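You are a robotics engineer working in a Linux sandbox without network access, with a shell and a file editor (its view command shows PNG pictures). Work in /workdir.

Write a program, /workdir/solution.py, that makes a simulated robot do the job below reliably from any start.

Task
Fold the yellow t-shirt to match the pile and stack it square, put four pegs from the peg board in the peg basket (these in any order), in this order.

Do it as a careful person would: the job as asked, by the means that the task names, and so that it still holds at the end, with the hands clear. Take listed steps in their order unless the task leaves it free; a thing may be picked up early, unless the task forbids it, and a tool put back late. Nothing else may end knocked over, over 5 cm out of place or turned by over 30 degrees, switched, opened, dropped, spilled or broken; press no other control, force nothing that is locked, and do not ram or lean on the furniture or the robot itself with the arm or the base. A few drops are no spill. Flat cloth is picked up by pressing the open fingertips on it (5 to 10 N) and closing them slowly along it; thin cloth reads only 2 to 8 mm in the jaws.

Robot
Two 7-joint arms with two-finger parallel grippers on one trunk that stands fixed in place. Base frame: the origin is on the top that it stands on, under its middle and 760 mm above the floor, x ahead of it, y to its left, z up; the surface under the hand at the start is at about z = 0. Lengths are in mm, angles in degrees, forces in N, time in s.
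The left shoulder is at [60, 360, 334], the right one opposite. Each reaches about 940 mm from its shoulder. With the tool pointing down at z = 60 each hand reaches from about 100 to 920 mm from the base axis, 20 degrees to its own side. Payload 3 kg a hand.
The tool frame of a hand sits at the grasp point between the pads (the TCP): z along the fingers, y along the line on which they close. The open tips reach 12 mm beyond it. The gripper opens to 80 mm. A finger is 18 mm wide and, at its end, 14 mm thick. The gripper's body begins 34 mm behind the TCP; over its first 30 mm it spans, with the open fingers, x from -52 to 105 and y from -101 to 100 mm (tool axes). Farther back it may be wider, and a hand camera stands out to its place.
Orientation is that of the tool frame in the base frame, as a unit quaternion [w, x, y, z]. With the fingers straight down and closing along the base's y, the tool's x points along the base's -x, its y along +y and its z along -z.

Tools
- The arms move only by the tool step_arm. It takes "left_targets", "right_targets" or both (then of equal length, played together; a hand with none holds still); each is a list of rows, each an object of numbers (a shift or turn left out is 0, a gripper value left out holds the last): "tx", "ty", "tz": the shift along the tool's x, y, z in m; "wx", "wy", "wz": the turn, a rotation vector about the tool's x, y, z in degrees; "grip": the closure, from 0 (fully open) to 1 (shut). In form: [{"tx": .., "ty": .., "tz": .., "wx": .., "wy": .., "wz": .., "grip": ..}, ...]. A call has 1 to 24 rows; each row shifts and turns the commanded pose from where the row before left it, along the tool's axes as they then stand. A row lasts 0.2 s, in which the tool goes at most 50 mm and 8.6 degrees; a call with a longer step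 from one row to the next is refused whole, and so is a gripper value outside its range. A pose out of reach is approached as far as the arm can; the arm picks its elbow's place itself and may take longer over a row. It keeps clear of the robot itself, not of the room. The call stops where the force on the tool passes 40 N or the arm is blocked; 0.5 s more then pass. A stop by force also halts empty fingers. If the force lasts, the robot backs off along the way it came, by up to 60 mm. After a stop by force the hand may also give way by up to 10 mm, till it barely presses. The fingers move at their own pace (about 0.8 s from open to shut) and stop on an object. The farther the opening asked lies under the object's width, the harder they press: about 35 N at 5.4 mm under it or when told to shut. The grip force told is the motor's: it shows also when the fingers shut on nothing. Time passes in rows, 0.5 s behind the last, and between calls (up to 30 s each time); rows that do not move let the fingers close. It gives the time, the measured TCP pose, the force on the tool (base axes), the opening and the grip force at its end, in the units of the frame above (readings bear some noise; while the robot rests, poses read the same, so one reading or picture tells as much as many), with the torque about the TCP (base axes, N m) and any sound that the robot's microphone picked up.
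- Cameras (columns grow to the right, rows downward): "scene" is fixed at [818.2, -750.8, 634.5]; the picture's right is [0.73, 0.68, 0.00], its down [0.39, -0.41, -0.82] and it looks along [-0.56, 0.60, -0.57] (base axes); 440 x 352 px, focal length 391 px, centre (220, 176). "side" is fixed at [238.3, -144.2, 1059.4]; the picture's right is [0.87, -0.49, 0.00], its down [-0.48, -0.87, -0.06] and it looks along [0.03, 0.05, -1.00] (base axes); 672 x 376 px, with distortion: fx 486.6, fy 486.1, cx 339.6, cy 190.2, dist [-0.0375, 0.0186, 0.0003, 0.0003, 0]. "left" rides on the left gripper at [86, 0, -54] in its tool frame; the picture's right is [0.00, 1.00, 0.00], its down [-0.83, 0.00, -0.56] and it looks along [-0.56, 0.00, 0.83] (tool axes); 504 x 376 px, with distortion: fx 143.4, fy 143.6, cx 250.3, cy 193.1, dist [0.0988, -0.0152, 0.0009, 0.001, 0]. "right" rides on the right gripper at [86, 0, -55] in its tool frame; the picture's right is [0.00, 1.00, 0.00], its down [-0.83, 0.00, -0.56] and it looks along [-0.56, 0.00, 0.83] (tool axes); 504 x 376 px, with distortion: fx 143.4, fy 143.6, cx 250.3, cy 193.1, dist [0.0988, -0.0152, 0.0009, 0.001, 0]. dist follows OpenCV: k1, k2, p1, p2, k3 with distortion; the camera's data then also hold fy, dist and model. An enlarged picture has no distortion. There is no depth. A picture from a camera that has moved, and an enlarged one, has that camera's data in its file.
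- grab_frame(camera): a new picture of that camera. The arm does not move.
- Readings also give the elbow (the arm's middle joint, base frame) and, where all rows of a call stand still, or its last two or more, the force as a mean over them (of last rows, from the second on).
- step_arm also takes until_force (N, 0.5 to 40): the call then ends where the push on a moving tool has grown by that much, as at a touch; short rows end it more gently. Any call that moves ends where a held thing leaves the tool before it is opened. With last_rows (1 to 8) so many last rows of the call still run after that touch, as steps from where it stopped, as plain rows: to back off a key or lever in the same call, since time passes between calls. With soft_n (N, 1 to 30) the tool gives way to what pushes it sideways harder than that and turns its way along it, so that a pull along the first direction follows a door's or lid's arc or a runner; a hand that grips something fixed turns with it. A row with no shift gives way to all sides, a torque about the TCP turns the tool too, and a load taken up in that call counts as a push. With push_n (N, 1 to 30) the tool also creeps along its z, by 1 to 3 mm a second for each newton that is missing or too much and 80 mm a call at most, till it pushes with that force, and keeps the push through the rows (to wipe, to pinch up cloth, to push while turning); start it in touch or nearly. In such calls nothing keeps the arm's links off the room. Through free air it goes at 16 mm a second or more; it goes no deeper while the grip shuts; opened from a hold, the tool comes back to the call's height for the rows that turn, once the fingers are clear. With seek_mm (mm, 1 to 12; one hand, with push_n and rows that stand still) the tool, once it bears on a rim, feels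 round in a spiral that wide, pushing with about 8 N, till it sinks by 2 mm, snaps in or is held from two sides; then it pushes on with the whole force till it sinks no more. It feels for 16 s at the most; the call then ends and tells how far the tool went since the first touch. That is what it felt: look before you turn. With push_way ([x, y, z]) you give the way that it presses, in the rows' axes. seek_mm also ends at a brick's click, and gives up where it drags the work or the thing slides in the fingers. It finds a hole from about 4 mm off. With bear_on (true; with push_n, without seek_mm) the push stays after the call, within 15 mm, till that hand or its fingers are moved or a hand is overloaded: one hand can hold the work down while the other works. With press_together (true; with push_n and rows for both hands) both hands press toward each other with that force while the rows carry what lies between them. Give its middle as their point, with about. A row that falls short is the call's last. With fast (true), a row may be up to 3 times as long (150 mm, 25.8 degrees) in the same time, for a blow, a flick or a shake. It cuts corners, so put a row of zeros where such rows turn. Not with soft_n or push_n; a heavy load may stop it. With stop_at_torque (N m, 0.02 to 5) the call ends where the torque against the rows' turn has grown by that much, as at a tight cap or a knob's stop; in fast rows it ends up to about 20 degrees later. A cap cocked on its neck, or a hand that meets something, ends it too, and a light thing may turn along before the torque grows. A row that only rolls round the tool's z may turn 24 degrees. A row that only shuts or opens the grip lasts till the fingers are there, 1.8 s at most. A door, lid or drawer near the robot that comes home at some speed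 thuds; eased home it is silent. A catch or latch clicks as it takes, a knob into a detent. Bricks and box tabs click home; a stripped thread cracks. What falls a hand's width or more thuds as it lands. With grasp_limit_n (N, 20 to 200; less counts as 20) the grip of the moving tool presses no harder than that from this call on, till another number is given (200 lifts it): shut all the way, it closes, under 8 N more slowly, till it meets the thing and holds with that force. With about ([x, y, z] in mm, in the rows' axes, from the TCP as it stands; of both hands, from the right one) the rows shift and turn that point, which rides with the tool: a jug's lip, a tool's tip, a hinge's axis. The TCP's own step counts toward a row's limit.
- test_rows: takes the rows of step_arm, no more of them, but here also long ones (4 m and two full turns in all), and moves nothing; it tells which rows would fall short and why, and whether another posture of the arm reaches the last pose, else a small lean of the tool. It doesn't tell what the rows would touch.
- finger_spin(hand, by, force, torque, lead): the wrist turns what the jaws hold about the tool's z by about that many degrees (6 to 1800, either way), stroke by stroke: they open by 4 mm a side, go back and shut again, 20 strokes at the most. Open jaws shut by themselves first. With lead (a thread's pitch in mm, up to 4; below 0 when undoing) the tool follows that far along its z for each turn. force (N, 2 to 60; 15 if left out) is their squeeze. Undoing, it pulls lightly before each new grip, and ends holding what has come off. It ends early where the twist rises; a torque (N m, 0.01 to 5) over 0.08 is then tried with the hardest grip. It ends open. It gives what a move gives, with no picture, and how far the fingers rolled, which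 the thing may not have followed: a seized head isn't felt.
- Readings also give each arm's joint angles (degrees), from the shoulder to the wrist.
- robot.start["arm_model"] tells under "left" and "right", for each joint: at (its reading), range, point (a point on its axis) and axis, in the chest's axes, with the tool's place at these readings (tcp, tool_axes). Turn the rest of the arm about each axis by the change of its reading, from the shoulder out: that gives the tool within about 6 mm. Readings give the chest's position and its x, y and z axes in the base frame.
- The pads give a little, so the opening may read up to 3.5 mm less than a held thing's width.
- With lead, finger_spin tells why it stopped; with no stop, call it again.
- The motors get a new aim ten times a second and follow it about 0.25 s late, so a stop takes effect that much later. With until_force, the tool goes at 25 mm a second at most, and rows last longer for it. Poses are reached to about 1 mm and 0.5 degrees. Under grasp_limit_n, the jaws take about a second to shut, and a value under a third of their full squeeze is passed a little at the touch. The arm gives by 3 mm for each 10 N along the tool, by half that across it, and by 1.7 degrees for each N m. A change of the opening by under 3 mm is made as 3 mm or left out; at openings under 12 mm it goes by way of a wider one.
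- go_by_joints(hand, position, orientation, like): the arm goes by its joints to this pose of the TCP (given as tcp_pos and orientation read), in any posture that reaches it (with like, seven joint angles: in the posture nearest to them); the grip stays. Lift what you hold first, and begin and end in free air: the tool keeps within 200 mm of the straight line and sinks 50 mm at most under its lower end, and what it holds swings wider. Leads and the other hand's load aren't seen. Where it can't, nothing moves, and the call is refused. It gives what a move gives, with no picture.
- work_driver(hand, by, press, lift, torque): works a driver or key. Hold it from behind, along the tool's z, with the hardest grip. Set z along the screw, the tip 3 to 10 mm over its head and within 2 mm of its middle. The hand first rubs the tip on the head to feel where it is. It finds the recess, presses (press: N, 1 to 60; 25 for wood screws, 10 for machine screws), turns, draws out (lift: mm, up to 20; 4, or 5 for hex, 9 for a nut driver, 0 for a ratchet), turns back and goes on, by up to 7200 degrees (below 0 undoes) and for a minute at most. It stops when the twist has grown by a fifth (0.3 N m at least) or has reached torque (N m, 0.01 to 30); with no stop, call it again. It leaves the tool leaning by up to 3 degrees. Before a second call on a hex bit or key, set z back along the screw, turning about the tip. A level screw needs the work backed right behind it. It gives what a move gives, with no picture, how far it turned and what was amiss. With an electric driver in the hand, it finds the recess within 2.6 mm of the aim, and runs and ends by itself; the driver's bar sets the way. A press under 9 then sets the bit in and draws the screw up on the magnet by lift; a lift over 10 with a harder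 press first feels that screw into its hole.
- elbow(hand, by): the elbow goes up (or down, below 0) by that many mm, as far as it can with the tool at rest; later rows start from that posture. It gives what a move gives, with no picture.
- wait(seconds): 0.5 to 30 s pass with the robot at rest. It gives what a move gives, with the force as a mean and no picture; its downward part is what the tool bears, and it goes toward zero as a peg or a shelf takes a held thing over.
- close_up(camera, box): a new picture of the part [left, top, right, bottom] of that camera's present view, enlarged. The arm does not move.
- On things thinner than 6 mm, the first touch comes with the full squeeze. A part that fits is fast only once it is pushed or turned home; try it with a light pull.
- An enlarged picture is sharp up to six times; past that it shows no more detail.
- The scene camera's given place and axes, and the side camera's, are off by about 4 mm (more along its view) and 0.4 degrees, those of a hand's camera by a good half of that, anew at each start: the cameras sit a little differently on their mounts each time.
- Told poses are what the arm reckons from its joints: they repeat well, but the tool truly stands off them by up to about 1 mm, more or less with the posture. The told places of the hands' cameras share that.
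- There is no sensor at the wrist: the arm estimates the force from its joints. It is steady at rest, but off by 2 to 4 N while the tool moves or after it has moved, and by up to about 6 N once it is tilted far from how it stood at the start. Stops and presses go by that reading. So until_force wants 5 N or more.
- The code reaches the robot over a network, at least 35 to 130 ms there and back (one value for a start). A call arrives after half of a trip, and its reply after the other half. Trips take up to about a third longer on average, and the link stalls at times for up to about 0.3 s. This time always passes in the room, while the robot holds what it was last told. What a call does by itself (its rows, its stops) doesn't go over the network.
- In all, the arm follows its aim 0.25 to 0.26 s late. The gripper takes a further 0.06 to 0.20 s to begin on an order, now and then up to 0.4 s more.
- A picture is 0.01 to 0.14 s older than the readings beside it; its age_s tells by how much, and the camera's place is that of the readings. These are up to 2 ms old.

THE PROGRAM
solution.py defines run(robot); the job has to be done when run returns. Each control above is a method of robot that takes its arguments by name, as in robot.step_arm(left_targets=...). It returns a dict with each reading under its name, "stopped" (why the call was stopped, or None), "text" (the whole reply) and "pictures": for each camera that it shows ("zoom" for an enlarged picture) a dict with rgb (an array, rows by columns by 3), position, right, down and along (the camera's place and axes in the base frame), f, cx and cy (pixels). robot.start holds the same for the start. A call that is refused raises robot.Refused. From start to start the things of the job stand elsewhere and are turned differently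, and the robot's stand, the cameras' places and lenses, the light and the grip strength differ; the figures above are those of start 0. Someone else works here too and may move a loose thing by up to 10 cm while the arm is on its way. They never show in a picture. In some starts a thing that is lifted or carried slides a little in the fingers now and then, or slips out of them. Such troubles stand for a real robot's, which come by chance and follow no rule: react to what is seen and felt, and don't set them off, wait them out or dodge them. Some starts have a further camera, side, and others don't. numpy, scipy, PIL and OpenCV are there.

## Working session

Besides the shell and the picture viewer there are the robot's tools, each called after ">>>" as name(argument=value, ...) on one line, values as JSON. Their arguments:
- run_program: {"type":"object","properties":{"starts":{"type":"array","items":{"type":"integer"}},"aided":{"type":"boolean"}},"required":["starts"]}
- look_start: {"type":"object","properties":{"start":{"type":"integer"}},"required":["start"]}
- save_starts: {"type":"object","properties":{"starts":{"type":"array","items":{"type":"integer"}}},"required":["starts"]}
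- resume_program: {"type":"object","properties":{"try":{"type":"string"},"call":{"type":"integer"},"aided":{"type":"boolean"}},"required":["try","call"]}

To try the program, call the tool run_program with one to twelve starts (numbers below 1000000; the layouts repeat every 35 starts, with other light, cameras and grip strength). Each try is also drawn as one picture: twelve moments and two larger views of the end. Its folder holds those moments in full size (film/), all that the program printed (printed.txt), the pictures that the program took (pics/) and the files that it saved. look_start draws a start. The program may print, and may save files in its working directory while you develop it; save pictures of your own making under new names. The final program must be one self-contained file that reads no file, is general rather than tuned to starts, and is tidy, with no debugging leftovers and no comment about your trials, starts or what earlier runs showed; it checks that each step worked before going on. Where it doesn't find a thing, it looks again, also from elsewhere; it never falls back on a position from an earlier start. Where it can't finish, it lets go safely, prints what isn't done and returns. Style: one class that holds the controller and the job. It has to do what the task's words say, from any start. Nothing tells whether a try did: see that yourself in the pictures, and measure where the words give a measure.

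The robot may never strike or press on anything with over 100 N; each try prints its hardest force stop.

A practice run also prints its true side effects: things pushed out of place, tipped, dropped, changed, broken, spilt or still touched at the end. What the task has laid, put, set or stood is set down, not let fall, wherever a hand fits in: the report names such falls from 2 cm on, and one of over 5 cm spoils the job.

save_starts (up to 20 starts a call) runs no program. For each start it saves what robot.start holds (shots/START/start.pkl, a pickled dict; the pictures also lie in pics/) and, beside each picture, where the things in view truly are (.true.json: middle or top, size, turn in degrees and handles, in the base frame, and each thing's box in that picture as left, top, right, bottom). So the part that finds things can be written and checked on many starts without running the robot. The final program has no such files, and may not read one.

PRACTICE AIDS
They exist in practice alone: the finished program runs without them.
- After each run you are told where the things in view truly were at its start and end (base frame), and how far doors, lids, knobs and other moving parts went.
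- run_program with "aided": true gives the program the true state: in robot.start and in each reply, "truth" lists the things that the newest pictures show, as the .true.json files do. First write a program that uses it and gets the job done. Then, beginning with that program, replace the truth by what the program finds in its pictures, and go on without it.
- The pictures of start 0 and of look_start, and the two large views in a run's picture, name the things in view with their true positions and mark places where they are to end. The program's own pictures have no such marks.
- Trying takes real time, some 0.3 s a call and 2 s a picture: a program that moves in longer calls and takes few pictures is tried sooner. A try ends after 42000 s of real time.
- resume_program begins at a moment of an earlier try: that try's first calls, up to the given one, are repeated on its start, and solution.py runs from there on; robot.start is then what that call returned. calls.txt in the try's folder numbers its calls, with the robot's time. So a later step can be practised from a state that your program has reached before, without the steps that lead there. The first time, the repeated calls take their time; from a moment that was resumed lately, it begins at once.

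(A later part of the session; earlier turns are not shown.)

```bash
cd /workdir; mkdir -p tmp; cat > mont.py <<'E'
import pickle,numpy as np,cv2,sys
def load(i): return pickle.load(open(f'shots/{i}/start.pkl','rb'))
for cam in ['scene','side']:
  for part in range(3):
    ims=[]
    for i in range(part*12,part*12+12):
        d=load(i)
        if cam in d['pictures']: im=d['pictures'][cam]['rgb'][:,:,::-1].copy()
        else: im=np.zeros((376,672,3),np.uint8)
        if cam=='side': im=cv2.resize(im,(504,282))
        cv2.putText(im,str(i),(5,20),0,0.7,(0,0,255),2)
        ims.append(im)
    n=4 if cam=='scene' else 3
    cv2.imwrite(f'tmp/m_{cam}{part}.png',np.vstack([np.hstack(ims[r*n:r*n+n]) for r in range(12//n)]))
E
python3 mont.py; python3 - <<'E'
import json,glob,pickle
for i in range(40):
    d=pickle.load(open(f'/workdir/shots/{i}/start.pkl','rb'))
    th={}
    for f in glob.glob(f'/workdir/shots/{i}/pics/*.true.json'):
        for t in json.load(open(f))['things']:
            if 'centre' in t: th.setdefault(t['name'],{})[tuple(t['centre'])]=t
    print(i,list(d['pictures']),d['left_tcp_pos'],d['right_tcp_pos'],d['pictures']['scene']['position'], d['pictures'].get('side',{}).get('position'))
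    for n,v in th.items():
        print('    ',n,[(k,t.get('yaw'),t.get('size'),t.get('lies_open')) for k,t in v.items()])
E
```

```text
0 ['scene', 'right', 'left', 'side'] [665.5, 6.5, 302.9] [389.2, -472.0, 351.2] [ 818.2 -750.8  634.5] [ 238.3 -144.2 1059.4]
     yellow t-shirt [((336.0, 53.0, 30.0), None, None, 0.2)]
     peg [((274.0, -243.0, 18.0), 88.0, [88.0, 16.0, 16.0], None), ((320.0, -246.0, 18.0), 83.0, [88.0, 16.0, 16.0], None), ((366.0, -249.0, 18.0), 90.0, [88.0, 16.0, 16.0], None), ((228.0, -240.0, 18.0), 81.0, [88.0, 16.0, 16.0], None)]
     peg basket [((488.0, -311.0, 25.0), 89.0, [150.0, 130.0, 50.0], None)]
     peg board [((297.0, -245.0, 5.0), 86.0, [140.0, 180.0, 10.0], None)]
1 ['scene', 'right', 'left', 'side'] [556.0, -65.9, 300.2] [397.8, -412.3, 283.2] [ 317.1 -935.2  670.8] [1069.5   18.4  670.8]
     yellow t-shirt [((368.0, -72.0, 30.0), None, None, 0.2)]
     peg [((328.0, -394.0, 18.0), 97.0, [88.0, 16.0, 16.0], None), ((374.0, -390.0, 18.0), 92.0, [88.0, 16.0, 16.0], None), ((419.0, -386.0, 18.0), 99.0, [88.0, 16.0, 16.0], None), ((282.0, -398.0, 18.0), 90.0, [88.0, 16.0, 16.0], None)]
     peg board [((351.0, -392.0, 5.0), 95.0, [140.0, 180.0, 10.0], None)]
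     peg basket [((540.0, -424.0, 25.0), 80.0, [150.0, 130.0, 50.0], None)]
2 ['scene', 'right', 'left', 'side'] [482.8, -47.9, 371.0] [430.3, -515.8, 275.0] [1065.3 -419.4  732.4] [  91.   202.6 1137.1]
     yellow t-shirt [((386.0, -47.0, 30.0), None, None, 0.2)]
     peg [((248.0, -344.0, 16.0), -82.0, [88.0, 16.0, 16.0], None), ((314.0, -383.0, 18.0), 56.0, [88.0, 16.0, 16.0], None), ((322.0, -506.0, 8.0), 147.0, [88.0, 16.0, 16.0], None), ((351.0, -410.0, 18.0), 51.0, [88.0, 16.0, 16.0], None)]
     peg board [((332.0, -396.0, 5.0), 54.0, [140.0, 180.0, 10.0], None)]
     peg basket [((553.0, -372.0, 25.0), 89.0, [150.0, 130.0, 50.0], None)]
3 ['scene', 'right', 'left', 'side'] [595.8, -96.7, 310.6] [475.5, -506.6, 315.6] [1315.5  -78.6  907.4] [ 481.  -281.2 1029.2]
     yellow t-shirt [((368.0, -72.0, 30.0), None, None, 0.2)]
     peg [((359.0, -342.0, 18.0), 99.0, [88.0, 16.0, 16.0], None), ((314.0, -352.0, 18.0), 104.0, [88.0, 16.0, 16.0], None), ((404.0, -333.0, 18.0), 106.0, [88.0, 16.0, 16.0], None), ((272.0, -408.0, 18.0), -99.0, [88.0, 16.0, 16.0], None)]
     peg basket [((537.0, -384.0, 25.0), 81.0, [150.0, 130.0, 50.0], None)]
     peg board [((337.0, -347.0, 5.0), 102.0, [140.0, 180.0, 10.0], None)]
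4 ['scene', 'right', 'left', 'side'] [555.4, 68.8, 292.7] [400.0, -387.0, 340.9] [1144.   -70.7  775.5] [ 436.    75.5 1212.8]
     yellow t-shirt [((326.0, 6.0, 30.0), None, None, 0.2)]
     peg [((271.0, -302.0, 18.0), 84.0, [88.0, 16.0, 16.0], None), ((317.0, -309.0, 18.0), 79.0, [88.0, 16.0, 16.0], None), ((204.0, -263.0, 17.0), 175.0, [88.0, 16.0, 16.0], None), ((362.0, -316.0, 18.0), 86.0, [88.0, 16.0, 16.0], None)]
     peg basket [((490.0, -370.0, 25.0), 84.0, [150.0, 130.0, 50.0], None)]
     peg board [((294.0, -306.0, 5.0), 82.0, [140.0, 180.0, 10.0], None)]
     folded blue t-shirt [((370.0, 366.0, 41.0), 104.0, [189.0, 229.0, 21.0], None)]
     folded white t-shirt [((366.0, 364.0, 20.0), 103.0, [189.0, 229.0, 21.0], None)]
5 ['scene', 'right', 'left', 'side'] [554.0, -81.0, 284.0] [448.0, -494.5, 273.2] [ 177.8 -845.4  721.8] [ 194.3 -218.7 1035.6]
     yellow t-shirt [((376.0, -44.0, 30.0), None, None, 0.2)]
     peg [((355.0, -380.0, 18.0), 90.0, [88.0, 16.0, 16.0], None), ((242.0, -381.0, 18.0), -171.0, [88.0, 16.0, 16.0], None), ((403.0, -332.0, 18.0), -107.0, [88.0, 16.0, 16.0], None), ((309.0, -382.0, 18.0), 95.0, [88.0, 16.0, 16.0], None)]
     peg basket [((534.0, -352.0, 25.0), 89.0, [150.0, 130.0, 50.0], None)]
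     peg board [((332.0, -381.0, 5.0), 93.0, [140.0, 180.0, 10.0], None)]
6 ['scene', 'right', 'left', 'side'] [535.4, 43.8, 343.0] [477.0, -472.8, 282.6] [ 940.6 -317.1  947.2] [ 180.   185.2 1526.1]
     yellow t-shirt [((378.0, -75.0, 30.0), None, None, 0.2)]
     peg [((380.0, -388.0, 18.0), 88.0, [88.0, 16.0, 16.0], None), ((335.0, -389.0, 18.0), 93.0, [88.0, 16.0, 16.0], None), ((426.0, -387.0, 18.0), 95.0, [88.0, 16.0, 16.0], None), ((264.0, -371.0, 18.0), -44.0, [88.0, 16.0, 16.0], None)]
     peg basket [((535.0, -385.0, 25.0), 92.0, [150.0, 130.0, 50.0], None)]
     peg board [((357.0, -389.0, 5.0), 91.0, [140.0, 180.0, 10.0], None)]
     folded blue t-shirt [((432.0, 319.0, 41.0), 108.0, [189.0, 229.0, 21.0], None)]
     folded white t-shirt [((428.0, 321.0, 20.0), 107.0, [189.0, 229.0, 21.0], None)]
     linen board [((431.0, 322.0, 5.0), 108.0, [210.0, 260.0, 10.0], None)]
7 ['scene', 'right', 'left', 'side'] [556.5, -54.1, 323.8] [417.2, -500.8, 315.9] [ 999.2 -437.6  692.9] [ 260.  -146.9 1065.7]
     yellow t-shirt [((376.0, -44.0, 30.0), None, None, 0.2)]
     peg [((357.0, -351.0, 18.0), 85.0, [88.0, 16.0, 16.0], None), ((403.0, -352.0, 18.0), 92.0, [88.0, 16.0, 16.0], None), ((262.0, -387.0, 18.0), -90.0, [88.0, 16.0, 16.0], None), ((311.0, -349.0, 18.0), 90.0, [88.0, 16.0, 16.0], None)]
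     peg basket [((516.0, -412.0, 25.0), 90.0, [150.0, 130.0, 50.0], None)]
     peg board [((334.0, -350.0, 5.0), 88.0, [140.0, 180.0, 10.0], None)]
8 ['scene', 'right', 'left', 'side'] [598.0, -53.3, 301.2] [401.9, -444.6, 370.6] [  -8.1 -735.   773.6] [ 107.1   55.8 1010. ]
     yellow t-shirt [((386.0, -47.0, 30.0), None, None, 0.2)]
     peg [((316.0, -388.0, 18.0), 90.0, [88.0, 16.0, 16.0], None), ((270.0, -386.0, 18.0), 83.0, [88.0, 16.0, 16.0], None), ((407.0, -391.0, 18.0), 92.0, [88.0, 16.0, 16.0], None), ((361.0, -389.0, 18.0), 85.0, [88.0, 16.0, 16.0], None)]
     peg board [((338.0, -388.0, 5.0), 88.0, [140.0, 180.0, 10.0], None)]
     peg basket [((540.0, -375.0, 25.0), 100.0, [150.0, 130.0, 50.0], None)]
9 ['scene', 'right', 'left', 'side'] [557.6, -44.6, 343.6] [398.6, -475.5, 362.7] [  -2.1 -777.3  677.5] [ 125.9 -216.6 1013.6]
     yellow t-shirt [((328.0, 24.0, 30.0), None, None, 0.2)]
     peg [((356.0, -240.0, 18.0), 102.0, [88.0, 16.0, 16.0], None), ((311.0, -247.0, 18.0), 95.0, [88.0, 16.0, 16.0], None), ((254.0, -325.0, 18.0), -172.0, [88.0, 16.0, 16.0], None), ((265.0, -253.0, 18.0), 100.0, [88.0, 16.0, 16.0], None)]
     peg basket [((491.0, -280.0, 25.0), 97.0, [150.0, 130.0, 50.0], None)]
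     peg board [((288.0, -250.0, 5.0), 98.0, [140.0, 180.0, 10.0], None)]
10 ['scene', 'right', 'left', 'side'] [556.0, -64.9, 270.1] [351.0, -438.9, 270.9] [-139.7 -265.5  887. ] [ 527.3   38.2 1007.4]
     yellow t-shirt [((376.0, 56.0, 30.0), None, None, 0.2)]
     peg [((323.0, -299.0, 18.0), 87.0, [88.0, 16.0, 16.0], None), ((409.0, -267.0, 18.0), 85.0, [88.0, 16.0, 16.0], None), ((279.0, -383.0, 8.0), -3.0, [88.0, 16.0, 16.0], None), ((368.0, -303.0, 18.0), 82.0, [88.0, 16.0, 16.0], None)]
     peg board [((345.0, -301.0, 5.0), 85.0, [140.0, 180.0, 10.0], None)]
     peg basket [((542.0, -275.0, 25.0), 79.0, [150.0, 130.0, 50.0], None)]
11 ['scene', 'right', 'left', 'side'] [603.5, -50.1, 262.0] [338.7, -477.3, 288.1] [ 742.1 -679.7  812.7] [ 224.  -148.3 1068.8]
     yellow t-shirt [((376.0, -44.0, 30.0), None, None, 0.2)]
     peg [((275.0, -443.0, 18.0), -83.0, [88.0, 16.0, 16.0], None), ((325.0, -408.0, 18.0), 103.0, [88.0, 16.0, 16.0], None), ((415.0, -390.0, 18.0), 105.0, [88.0, 16.0, 16.0], None), ((370.0, -399.0, 18.0), 98.0, [88.0, 16.0, 16.0], None)]
     peg board [((348.0, -403.0, 5.0), 101.0, [140.0, 180.0, 10.0], None)]
     peg basket [((547.0, -405.0, 25.0), 87.0, [150.0, 130.0, 50.0], None)]
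12 ['scene', 'right', 'left', 'side'] [567.4, -60.4, 280.8] [350.4, -543.3, 341.0] [ 933.4 -759.3 1097.1] [  46.3 -186.3  976.4]
     yellow t-shirt [((378.0, -75.0, 30.0), None, None, 0.2)]
     peg [((307.0, -376.0, 18.0), 100.0, [88.0, 16.0, 16.0], None), ((353.0, -370.0, 18.0), 95.0, [88.0, 16.0, 16.0], None), ((250.0, -355.0, 18.0), -103.0, [88.0, 16.0, 16.0], None), ((399.0, -364.0, 18.0), 102.0, [88.0, 16.0, 16.0], None)]
     peg board [((330.0, -373.0, 5.0), 98.0, [140.0, 180.0, 10.0], None)]
     peg basket [((535.0, -404.0, 25.0), 85.0, [150.0, 130.0, 50.0], None)]
13 ['scene', 'right', 'left', 'side'] [556.5, -59.5, 335.9] [436.1, -487.7, 299.0] [ 898.3 -547.6  709. ] [ 93.9  49.3 985.6]
     yellow t-shirt [((376.0, -44.0, 30.0), None, None, 0.2)]
     peg [((359.0, -381.0, 18.0), 88.0, [88.0, 16.0, 16.0], None), ((248.0, -353.0, 18.0), -42.0, [88.0, 16.0, 16.0], None), ((313.0, -382.0, 18.0), 93.0, [88.0, 16.0, 16.0], None), ((405.0, -381.0, 18.0), 95.0, [88.0, 16.0, 16.0], None)]
     peg basket [((517.0, -360.0, 25.0), 86.0, [150.0, 130.0, 50.0], None)]
     peg board [((336.0, -382.0, 5.0), 91.0, [140.0, 180.0, 10.0], None)]
14 ['scene', 'right', 'left', 'side'] [557.3, -53.7, 269.9] [330.0, -479.2, 324.8] [ 637.5 -891.6 1167.6] [ 45.  -23.  999.7]
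     yellow t-shirt [((378.0, -75.0, 30.0), None, None, 0.2)]
     peg [((417.0, -448.0, 18.0), -68.0, [88.0, 16.0, 16.0], None), ((276.0, -417.0, 18.0), 95.0, [88.0, 16.0, 16.0], None), ((321.0, -409.0, 18.0), 102.0, [88.0, 16.0, 16.0], None), ((367.0, -401.0, 18.0), 97.0, [88.0, 16.0, 16.0], None)]
     peg board [((344.0, -405.0, 5.0), 100.0, [140.0, 180.0, 10.0], None)]
     peg basket [((534.0, -418.0, 25.0), 95.0, [150.0, 130.0, 50.0], None)]
     folded blue t-shirt [((401.0, 284.0, 41.0), 84.0, [189.0, 229.0, 21.0], None)]
     folded white t-shirt [((400.0, 294.0, 20.0), 83.0, [189.0, 229.0, 21.0], None)]
15 ['scene', 'right', 'left', 'side'] [553.7, -78.4, 328.4] [396.3, -542.4, 260.5] [498.9 401.9 760.9] [ 171.7 -141.4 1022.6]
     yellow t-shirt [((368.0, -22.0, 30.0), None, None, 0.2)]
     peg [((381.0, -391.0, 18.0), 0.0, [88.0, 16.0, 16.0], None), ((278.0, -372.0, 18.0), -99.0, [88.0, 16.0, 16.0], None), ((366.0, -325.0, 18.0), 87.0, [88.0, 16.0, 16.0], None), ((320.0, -324.0, 18.0), 92.0, [88.0, 16.0, 16.0], None)]
     peg basket [((533.0, -360.0, 25.0), 89.0, [150.0, 130.0, 50.0], None)]
     peg board [((343.0, -325.0, 5.0), 90.0, [140.0, 180.0, 10.0], None)]
16 ['scene', 'right', 'left', 'side'] [549.1, -108.7, 346.8] [465.2, -508.1, 347.0] [ 380.7 -880.9  774.5] [ 238.9 -156.8 1085.6]
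     yellow t-shirt [((386.0, -47.0, 30.0), None, None, 0.2)]
     peg [((249.0, -383.0, 18.0), -41.0, [88.0, 16.0, 16.0], None), ((313.0, -368.0, 18.0), 97.0, [88.0, 16.0, 16.0], None), ((419.0, -392.0, 18.0), 79.0, [88.0, 16.0, 16.0], None), ((358.0, -364.0, 18.0), 92.0, [88.0, 16.0, 16.0], None)]
     peg basket [((526.0, -424.0, 25.0), 81.0, [150.0, 130.0, 50.0], None)]
     peg board [((335.0, -366.0, 5.0), 95.0, [140.0, 180.0, 10.0], None)]
17 ['scene', 'right', 'left', 'side'] [558.1, -52.9, 317.0] [360.5, -527.1, 307.9] [1185.4 -725.   841.9] [ 164.8 -114.8 1028.3]
     yellow t-shirt [((376.0, 6.0, 30.0), None, None, 0.2)]
     peg [((359.0, -338.0, 18.0), 89.0, [88.0, 16.0, 16.0], None), ((413.0, -315.0, 18.0), 102.0, [88.0, 16.0, 16.0], None), ((267.0, -341.0, 18.0), 87.0, [88.0, 16.0, 16.0], None), ((313.0, -340.0, 18.0), 94.0, [88.0, 16.0, 16.0], None)]
     peg board [((336.0, -339.0, 5.0), 92.0, [140.0, 180.0, 10.0], None)]
     peg basket [((523.0, -361.0, 25.0), 87.0, [150.0, 130.0, 50.0], None)]
18 ['scene', 'right', 'left', 'side'] [529.9, -18.5, 290.6] [462.4, -486.8, 309.5] [ -35.8 -853.1 1204.2] [ 116.7  271.3 1521.3]
     yellow t-shirt [((368.0, -72.0, 30.0), None, None, 0.2)]
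     peg [((318.0, -367.0, 18.0), 85.0, [88.0, 16.0, 16.0], None), ((247.0, -355.0, 17.0), -119.0, [88.0, 16.0, 16.0], None), ((409.0, -377.0, 18.0), 87.0, [88.0, 16.0, 16.0], None), ((364.0, -372.0, 18.0), 80.0, [88.0, 16.0, 16.0], None)]
     peg basket [((536.0, -387.0, 25.0), 89.0, [150.0, 130.0, 50.0], None)]
     peg board [((341.0, -369.0, 5.0), 83.0, [140.0, 180.0, 10.0], None)]
19 ['scene', 'right', 'left', 'side'] [542.4, -38.8, 370.1] [402.7, -464.6, 370.0] [361.7 554.1 615.9] [ 144.1 -180.6 1015.6]
     yellow t-shirt [((386.0, -47.0, 30.0), None, None, 0.2)]
     peg [((356.0, -352.0, 18.0), 84.0, [88.0, 16.0, 16.0], None), ((310.0, -349.0, 18.0), 89.0, [88.0, 16.0, 16.0], None), ((402.0, -355.0, 18.0), 91.0, [88.0, 16.0, 16.0], None), ((265.0, -347.0, 18.0), 82.0, [88.0, 16.0, 16.0], None)]
     peg board [((333.0, -351.0, 5.0), 87.0, [140.0, 180.0, 10.0], None)]
     peg basket [((531.0, -368.0, 25.0), 89.0, [150.0, 130.0, 50.0], None)]
20 ['scene', 'right', 'left', 'side'] [589.3, 34.0, 346.3] [458.1, -428.9, 361.5] [572.9 775.1 830.6] [  73.2  315.4 1483.4]
     yellow t-shirt [((376.0, -44.0, 30.0), None, None, 0.2)]
     peg [((332.0, -382.0, 18.0), 94.0, [88.0, 16.0, 16.0], None), ((424.0, -378.0, 18.0), 96.0, [88.0, 16.0, 16.0], None), ((378.0, -380.0, 18.0), 89.0, [88.0, 16.0, 16.0], None), ((261.0, -397.0, 17.0), 3.0, [88.0, 16.0, 16.0], None)]
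     peg basket [((547.0, -356.0, 25.0), 88.0, [150.0, 130.0, 50.0], None)]
     peg board [((355.0, -381.0, 5.0), 92.0, [140.0, 180.0, 10.0], None)]
     folded blue t-shirt [((427.0, 318.0, 41.0), 81.0, [189.0, 229.0, 21.0], None)]
21 ['scene', 'right', 'left', 'side'] [574.4, -58.2, 285.9] [400.0, -457.3, 340.6] [  87.2 -666.5  841.8] [ 406.    52.3 1027.6]
     yellow t-shirt [((378.0, 25.0, 30.0), None, None, 0.2)]
     peg [((312.0, -292.0, 18.0), 84.0, [88.0, 16.0, 16.0], None), ((260.0, -379.0, 8.0), -14.0, [88.0, 16.0, 16.0], None), ((357.0, -299.0, 18.0), 79.0, [88.0, 16.0, 16.0], None), ((403.0, -305.0, 18.0), 86.0, [88.0, 16.0, 16.0], None)]
     peg basket [((525.0, -323.0, 25.0), 83.0, [150.0, 130.0, 50.0], None)]
     peg board [((334.0, -295.0, 5.0), 82.0, [140.0, 180.0, 10.0], None)]
22 ['scene', 'right', 'left', 'side'] [549.7, -107.1, 336.8] [418.9, -525.5, 260.2] [ 943.7 -490.4  770.9] [ 276.8 -264.  1074.3]
     yellow t-shirt [((376.0, -44.0, 30.0), None, None, 0.2)]
     peg [((256.0, -333.0, 18.0), 118.0, [88.0, 16.0, 16.0], None), ((358.0, -381.0, 18.0), 76.0, [88.0, 16.0, 16.0], None), ((403.0, -390.0, 18.0), 83.0, [88.0, 16.0, 16.0], None), ((312.0, -373.0, 18.0), 81.0, [88.0, 16.0, 16.0], None)]
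     peg basket [((535.0, -408.0, 25.0), 103.0, [150.0, 130.0, 50.0], None)]
     peg board [((335.0, -377.0, 5.0), 79.0, [140.0, 180.0, 10.0], None)]
23 ['scene', 'right', 'left', 'side'] [484.1, -31.2, 365.8] [403.8, -566.7, 369.2] [ 892.6 -744.8  618.9] [ 175.8 -103.6 1015.9]
     yellow t-shirt [((378.0, -76.0, 30.0), None, None, 0.2)]
     peg [((316.0, -394.0, 18.0), 78.0, [88.0, 16.0, 16.0], None), ((283.0, -373.0, 18.0), -105.0, [88.0, 16.0, 16.0], None), ((414.0, -371.0, 18.0), 65.0, [88.0, 16.0, 16.0], None), ((360.0, -405.0, 18.0), 73.0, [88.0, 16.0, 16.0], None)]
     peg board [((338.0, -400.0, 5.0), 76.0, [140.0, 180.0, 10.0], None)]
     peg basket [((544.0, -414.0, 25.0), 94.0, [150.0, 130.0, 50.0], None)]
24 ['scene', 'right', 'left', 'side'] [557.6, -49.9, 339.7] [448.1, -527.2, 368.4] [570.3 497.8 608.4] [ 379.  -165.6 1043.5]
     yellow t-shirt [((318.0, -22.0, 30.0), None, None, 0.2)]
     peg [((218.0, -322.0, 18.0), -72.0, [88.0, 16.0, 16.0], None), ((370.0, -338.0, 18.0), 98.0, [88.0, 16.0, 16.0], None), ((278.0, -344.0, 18.0), 96.0, [88.0, 16.0, 16.0], None), ((324.0, -341.0, 18.0), 91.0, [88.0, 16.0, 16.0], None)]
     peg basket [((489.0, -353.0, 25.0), 83.0, [150.0, 130.0, 50.0], None)]
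     peg board [((301.0, -343.0, 5.0), 94.0, [140.0, 180.0, 10.0], None)]
25 ['scene', 'right', 'left', 'side'] [557.1, -1.9, 298.8] [402.3, -516.3, 279.6] [1022.9 -403.9  717. ] [ 518.5  -64.3 1047.3]
     yellow t-shirt [((368.0, -72.0, 30.0), None, None, 0.2)]
     peg [((244.0, -369.0, 18.0), 145.0, [88.0, 16.0, 16.0], None), ((402.0, -351.0, 18.0), 99.0, [88.0, 16.0, 16.0], None), ((356.0, -354.0, 18.0), 92.0, [88.0, 16.0, 16.0], None), ((311.0, -358.0, 18.0), 97.0, [88.0, 16.0, 16.0], None)]
     peg basket [((538.0, -414.0, 25.0), 102.0, [150.0, 130.0, 50.0], None)]
     peg board [((334.0, -356.0, 5.0), 95.0, [140.0, 180.0, 10.0], None)]
     folded blue t-shirt [((390.0, 309.0, 41.0), 96.0, [189.0, 229.0, 21.0], None)]
26 ['scene', 'right', 'left', 'side'] [621.2, -63.5, 284.0] [425.2, -481.3, 369.8] [  29.5 -681.8  781.7] [ 173.   -99.9 1028. ]
     yellow t-shirt [((376.0, 56.0, 30.0), None, None, 0.2)]
     peg [((322.0, -297.0, 18.0), 96.0, [88.0, 16.0, 16.0], None), ((368.0, -294.0, 18.0), 91.0, [88.0, 16.0, 16.0], None), ((276.0, -300.0, 18.0), 89.0, [88.0, 16.0, 16.0], None), ((429.0, -259.0, 18.0), 108.0, [88.0, 16.0, 16.0], None)]
     peg basket [((549.0, -271.0, 25.0), 87.0, [150.0, 130.0, 50.0], None)]
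     peg board [((345.0, -296.0, 5.0), 94.0, [140.0, 180.0, 10.0], None)]
27 ['scene', 'right', 'left', 'side'] [558.7, 43.6, 340.6] [461.7, -514.3, 371.0] [1189.3  125.9  746.7] [ 168.1  144.3 1206.4]
     yellow t-shirt [((386.0, -47.0, 30.0), None, None, 0.2)]
     peg [((248.0, -374.0, 16.0), -117.0, [88.0, 16.0, 16.0], None), ((415.0, -384.0, 18.0), 99.0, [88.0, 16.0, 16.0], None), ((323.0, -391.0, 18.0), 97.0, [88.0, 16.0, 16.0], None), ((369.0, -387.0, 18.0), 92.0, [88.0, 16.0, 16.0], None)]
     peg basket [((541.0, -413.0, 25.0), 95.0, [150.0, 130.0, 50.0], None)]
     peg board [((346.0, -389.0, 5.0), 95.0, [140.0, 180.0, 10.0], None)]
     folded blue t-shirt [((387.0, 281.0, 41.0), 83.0, [189.0, 229.0, 21.0], None)]
     folded white t-shirt [((386.0, 292.0, 20.0), 81.0, [189.0, 229.0, 21.0], None)]
     linen board [((387.0, 283.0, 5.0), 82.0, [210.0, 260.0, 10.0], None)]
28 ['scene', 'right', 'left', 'side'] [602.0, -36.1, 309.4] [467.3, -511.6, 370.3] [ 898.7 -296.1  863.4] [  68.3 -102.5  997. ]
     yellow t-shirt [((386.0, -47.0, 30.0), None, None, 0.2)]
     peg [((405.0, -428.0, 18.0), 78.0, [88.0, 16.0, 16.0], None), ((316.0, -403.0, 18.0), 76.0, [88.0, 16.0, 16.0], None), ((272.0, -390.0, 18.0), 69.0, [88.0, 16.0, 16.0], None), ((361.0, -416.0, 18.0), 71.0, [88.0, 16.0, 16.0], None)]
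     peg basket [((538.0, -405.0, 25.0), 94.0, [150.0, 130.0, 50.0], None)]
     peg board [((338.0, -409.0, 5.0), 74.0, [140.0, 180.0, 10.0], None)]
29 ['scene', 'right', 'left', 'side'] [484.9, -21.5, 286.0] [480.3, -469.4, 286.1] [1125.6  188.2  847.9] [ 101.4  217.6 1170.5]
     yellow t-shirt [((378.0, -75.0, 30.0), None, None, 0.2)]
     peg [((308.0, -368.0, 18.0), 108.0, [88.0, 16.0, 16.0], None), ((346.0, -460.0, 14.0), -117.0, [88.0, 16.0, 16.0], None), ((416.0, -349.0, 18.0), -91.0, [88.0, 16.0, 16.0], None), ((352.0, -356.0, 18.0), 103.0, [88.0, 16.0, 16.0], None)]
     peg basket [((543.0, -423.0, 25.0), 88.0, [150.0, 130.0, 50.0], None)]
     peg board [((330.0, -362.0, 5.0), 106.0, [140.0, 180.0, 10.0], None)]
     folded blue t-shirt [((401.0, 309.0, 41.0), 82.0, [189.0, 229.0, 21.0], None)]
     folded white t-shirt [((400.0, 320.0, 20.0), 81.0, [189.0, 229.0, 21.0], None)]
     linen board [((401.0, 311.0, 5.0), 81.0, [210.0, 260.0, 10.0], None)]
30 ['scene', 'right', 'left', 'side'] [484.4, -28.9, 295.3] [373.9, -571.7, 263.9] [1055.2 -396.5  661.9] [ 465.9 -362.5 1029.4]
     yellow t-shirt [((368.0, -72.0, 30.0), None, None, 0.2)]
     peg [((316.0, -354.0, 18.0), 106.0, [88.0, 16.0, 16.0], None), ((361.0, -342.0, 18.0), 101.0, [88.0, 16.0, 16.0], None), ((406.0, -331.0, 18.0), 108.0, [88.0, 16.0, 16.0], None), ((272.0, -365.0, 18.0), 99.0, [88.0, 16.0, 16.0], None)]
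     peg basket [((537.0, -424.0, 25.0), 93.0, [150.0, 130.0, 50.0], None)]
     peg board [((339.0, -348.0, 5.0), 104.0, [140.0, 180.0, 10.0], None)]
     folded blue t-shirt [((428.0, 273.0, 41.0), 120.0, [189.0, 229.0, 21.0], None)]
     folded white t-shirt [((425.0, 280.0, 20.0), 119.0, [189.0, 229.0, 21.0], None)]
     linen board [((427.0, 275.0, 5.0), 119.0, [210.0, 260.0, 10.0], None)]
31 ['scene', 'right', 'left', 'side'] [485.4, -21.0, 362.0] [388.9, -563.4, 297.7] [ 676.8 -852.5  626.4] [ 313.3 -324.1 1393.8]
     yellow t-shirt [((328.0, -26.0, 30.0), None, None, 0.2)]
     peg [((367.0, -361.0, 18.0), 81.0, [88.0, 16.0, 16.0], None), ((323.0, -296.0, 18.0), 81.0, [88.0, 16.0, 16.0], None), ((277.0, -292.0, 18.0), 86.0, [88.0, 16.0, 16.0], None), ((231.0, -287.0, 18.0), 79.0, [88.0, 16.0, 16.0], None)]
     peg basket [((496.0, -344.0, 25.0), 95.0, [150.0, 130.0, 50.0], None)]
     peg board [((300.0, -294.0, 5.0), 84.0, [140.0, 180.0, 10.0], None)]
32 ['scene', 'right', 'left', 'side'] [578.0, 23.1, 343.8] [471.9, -435.9, 314.3] [1002.7 -210.8  698.6] [ 275.1 -198.8 1032.9]
     yellow t-shirt [((368.0, 28.0, 30.0), None, None, 0.2)]
     peg [((365.0, -242.0, 18.0), 89.0, [88.0, 16.0, 16.0], None), ((273.0, -245.0, 18.0), 87.0, [88.0, 16.0, 16.0], None), ((424.0, -209.0, 18.0), 113.0, [88.0, 16.0, 16.0], None), ((319.0, -244.0, 18.0), 94.0, [88.0, 16.0, 16.0], None)]
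     peg basket [((542.0, -270.0, 25.0), 100.0, [150.0, 130.0, 50.0], None)]
     peg board [((342.0, -243.0, 5.0), 92.0, [140.0, 180.0, 10.0], None)]
33 ['scene', 'right', 'left', 'side'] [556.9, -55.3, 332.7] [361.8, -379.8, 341.4] [ 186.2 -959.   630.5] [ 330.9  -46.7 1078.4]
     yellow t-shirt [((376.0, -44.0, 30.0), None, None, 0.2)]
     peg [((308.0, -391.0, 18.0), 101.0, [88.0, 16.0, 16.0], None), ((254.0, -437.0, 18.0), 79.0, [88.0, 16.0, 16.0], None), ((399.0, -377.0, 18.0), 103.0, [88.0, 16.0, 16.0], None), ((353.0, -384.0, 18.0), 96.0, [88.0, 16.0, 16.0], None)]
     peg board [((330.0, -388.0, 5.0), 99.0, [140.0, 180.0, 10.0], None)]
     peg basket [((529.0, -421.0, 25.0), 84.0, [150.0, 130.0, 50.0], None)]
34 ['scene', 'right', 'left', 'side'] [484.7, -19.9, 271.1] [344.0, -392.8, 301.3] [ 811.5 -533.8  800.9] [ 82.4 -45.9 984.7]
     yellow t-shirt [((368.0, -22.0, 30.0), None, None, 0.2)]
     peg [((315.0, -349.0, 18.0), 78.0, [88.0, 16.0, 16.0], None), ((359.0, -360.0, 18.0), 73.0, [88.0, 16.0, 16.0], None), ((404.0, -371.0, 18.0), 80.0, [88.0, 16.0, 16.0], None), ((287.0, -425.0, 8.0), 163.0, [88.0, 16.0, 16.0], None)]
     peg board [((337.0, -354.0, 5.0), 76.0, [140.0, 180.0, 10.0], None)]
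     peg basket [((535.0, -333.0, 25.0), 84.0, [150.0, 130.0, 50.0], None)]
35 ['scene', 'right', 'left', 'side'] [626.2, 4.2, 303.8] [421.9, -545.9, 323.1] [1067.1 -453.9  638.6] [ 295.7 -265.8 1081.4]
     yellow t-shirt [((336.0, 53.0, 30.0), None, None, 0.2)]
     peg [((274.0, -243.0, 18.0), 88.0, [88.0, 16.0, 16.0], None), ((320.0, -246.0, 18.0), 83.0, [88.0, 16.0, 16.0], None), ((366.0, -249.0, 18.0), 90.0, [88.0, 16.0, 16.0], None), ((228.0, -240.0, 18.0), 81.0, [88.0, 16.0, 16.0], None)]
     peg basket [((488.0, -311.0, 25.0), 89.0, [150.0, 130.0, 50.0], None)]
36 ['scene', 'right', 'left', 'side'] [484.6, -23.1, 281.6] [428.3, -465.1, 370.0] [1017.9  171.   646.1] [ 423.1 -109.3 1058.8]
     yellow t-shirt [((368.0, -72.0, 30.0), None, None, 0.2)]
     peg [((328.0, -394.0, 18.0), 97.0, [88.0, 16.0, 16.0], None), ((374.0, -390.0, 18.0), 92.0, [88.0, 16.0, 16.0], None), ((419.0, -386.0, 18.0), 99.0, [88.0, 16.0, 16.0], None), ((282.0, -398.0, 18.0), 90.0, [88.0, 16.0, 16.0], None)]
     peg basket [((540.0, -424.0, 25.0), 80.0, [150.0, 130.0, 50.0], None)]
     peg board [((351.0, -392.0, 5.0), 95.0, [140.0, 180.0, 10.0], None)]
     folded blue t-shirt [((394.0, 300.0, 41.0), 105.0, [189.0, 229.0, 21.0], None)]
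     folded white t-shirt [((390.0, 300.0, 20.0), 104.0, [189.0, 229.0, 21.0], None)]
     linen board [((393.0, 303.0, 5.0), 104.0, [210.0, 260.0, 10.0], None)]
37 ['scene', 'right', 'left', 'side'] [591.5, 12.7, 270.5] [509.0, -452.4, 302.2] [1490.1  -74.   873.3] [ -64.5    8.1 1110.4]
     yellow t-shirt [((386.0, -47.0, 30.0), None, None, 0.2)]
     peg [((248.0, -344.0, 16.0), -82.0, [88.0, 16.0, 16.0], None), ((314.0, -383.0, 18.0), 56.0, [88.0, 16.0, 16.0], None), ((322.0, -506.0, 8.0), 147.0, [88.0, 16.0, 16.0], None), ((351.0, -410.0, 18.0), 51.0, [88.0, 16.0, 16.0], None)]
     peg basket [((553.0, -372.0, 25.0), 89.0, [150.0, 130.0, 50.0], None)]
     peg board [((332.0, -396.0, 5.0), 54.0, [140.0, 180.0, 10.0], None)]
     folded blue t-shirt [((391.0, 307.0, 41.0), 89.0, [189.0, 229.0, 21.0], None)]
     folded white t-shirt [((389.0, 314.0, 20.0), 87.0, [189.0, 229.0, 21.0], None)]
     linen board [((391.0, 310.0, 5.0), 88.0, [210.0, 260.0, 10.0], None)]
38 ['scene', 'right', 'left', 'side'] [664.1, -4.4, 276.3] [458.8, -483.5, 362.6] [  39.4 -715.   753.3] [ 433.7   17.5 1001.8]
     yellow t-shirt [((368.0, -72.0, 30.0), None, None, 0.2)]
     peg [((359.0, -342.0, 18.0), 99.0, [88.0, 16.0, 16.0], None), ((314.0, -352.0, 18.0), 104.0, [88.0, 16.0, 16.0], None), ((404.0, -333.0, 18.0), 106.0, [88.0, 16.0, 16.0], None), ((272.0, -408.0, 18.0), -99.0, [88.0, 16.0, 16.0], None)]
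     peg basket [((537.0, -384.0, 25.0), 81.0, [150.0, 130.0, 50.0], None)]
     peg board [((337.0, -347.0, 5.0), 102.0, [140.0, 180.0, 10.0], None)]
39 ['scene', 'right', 'left', 'side'] [653.5, 144.3, 354.2] [404.3, -387.3, 368.9] [487.1 865.1 756.5] [ 425.8   88.  1198.7]
     yellow t-shirt [((326.0, 6.0, 30.0), None, None, 0.2)]
     peg [((271.0, -302.0, 18.0), 84.0, [88.0, 16.0, 16.0], None), ((317.0, -309.0, 18.0), 79.0, [88.0, 16.0, 16.0], None), ((204.0, -263.0, 17.0), 175.0, [88.0, 16.0, 16.0], None), ((362.0, -316.0, 18.0), 86.0, [88.0, 16.0, 16.0], None)]
     peg basket [((490.0, -370.0, 25.0), 84.0, [150.0, 130.0, 50.0], None)]
     peg board [((294.0, -306.0, 5.0), 82.0, [140.0, 180.0, 10.0], None)]
```

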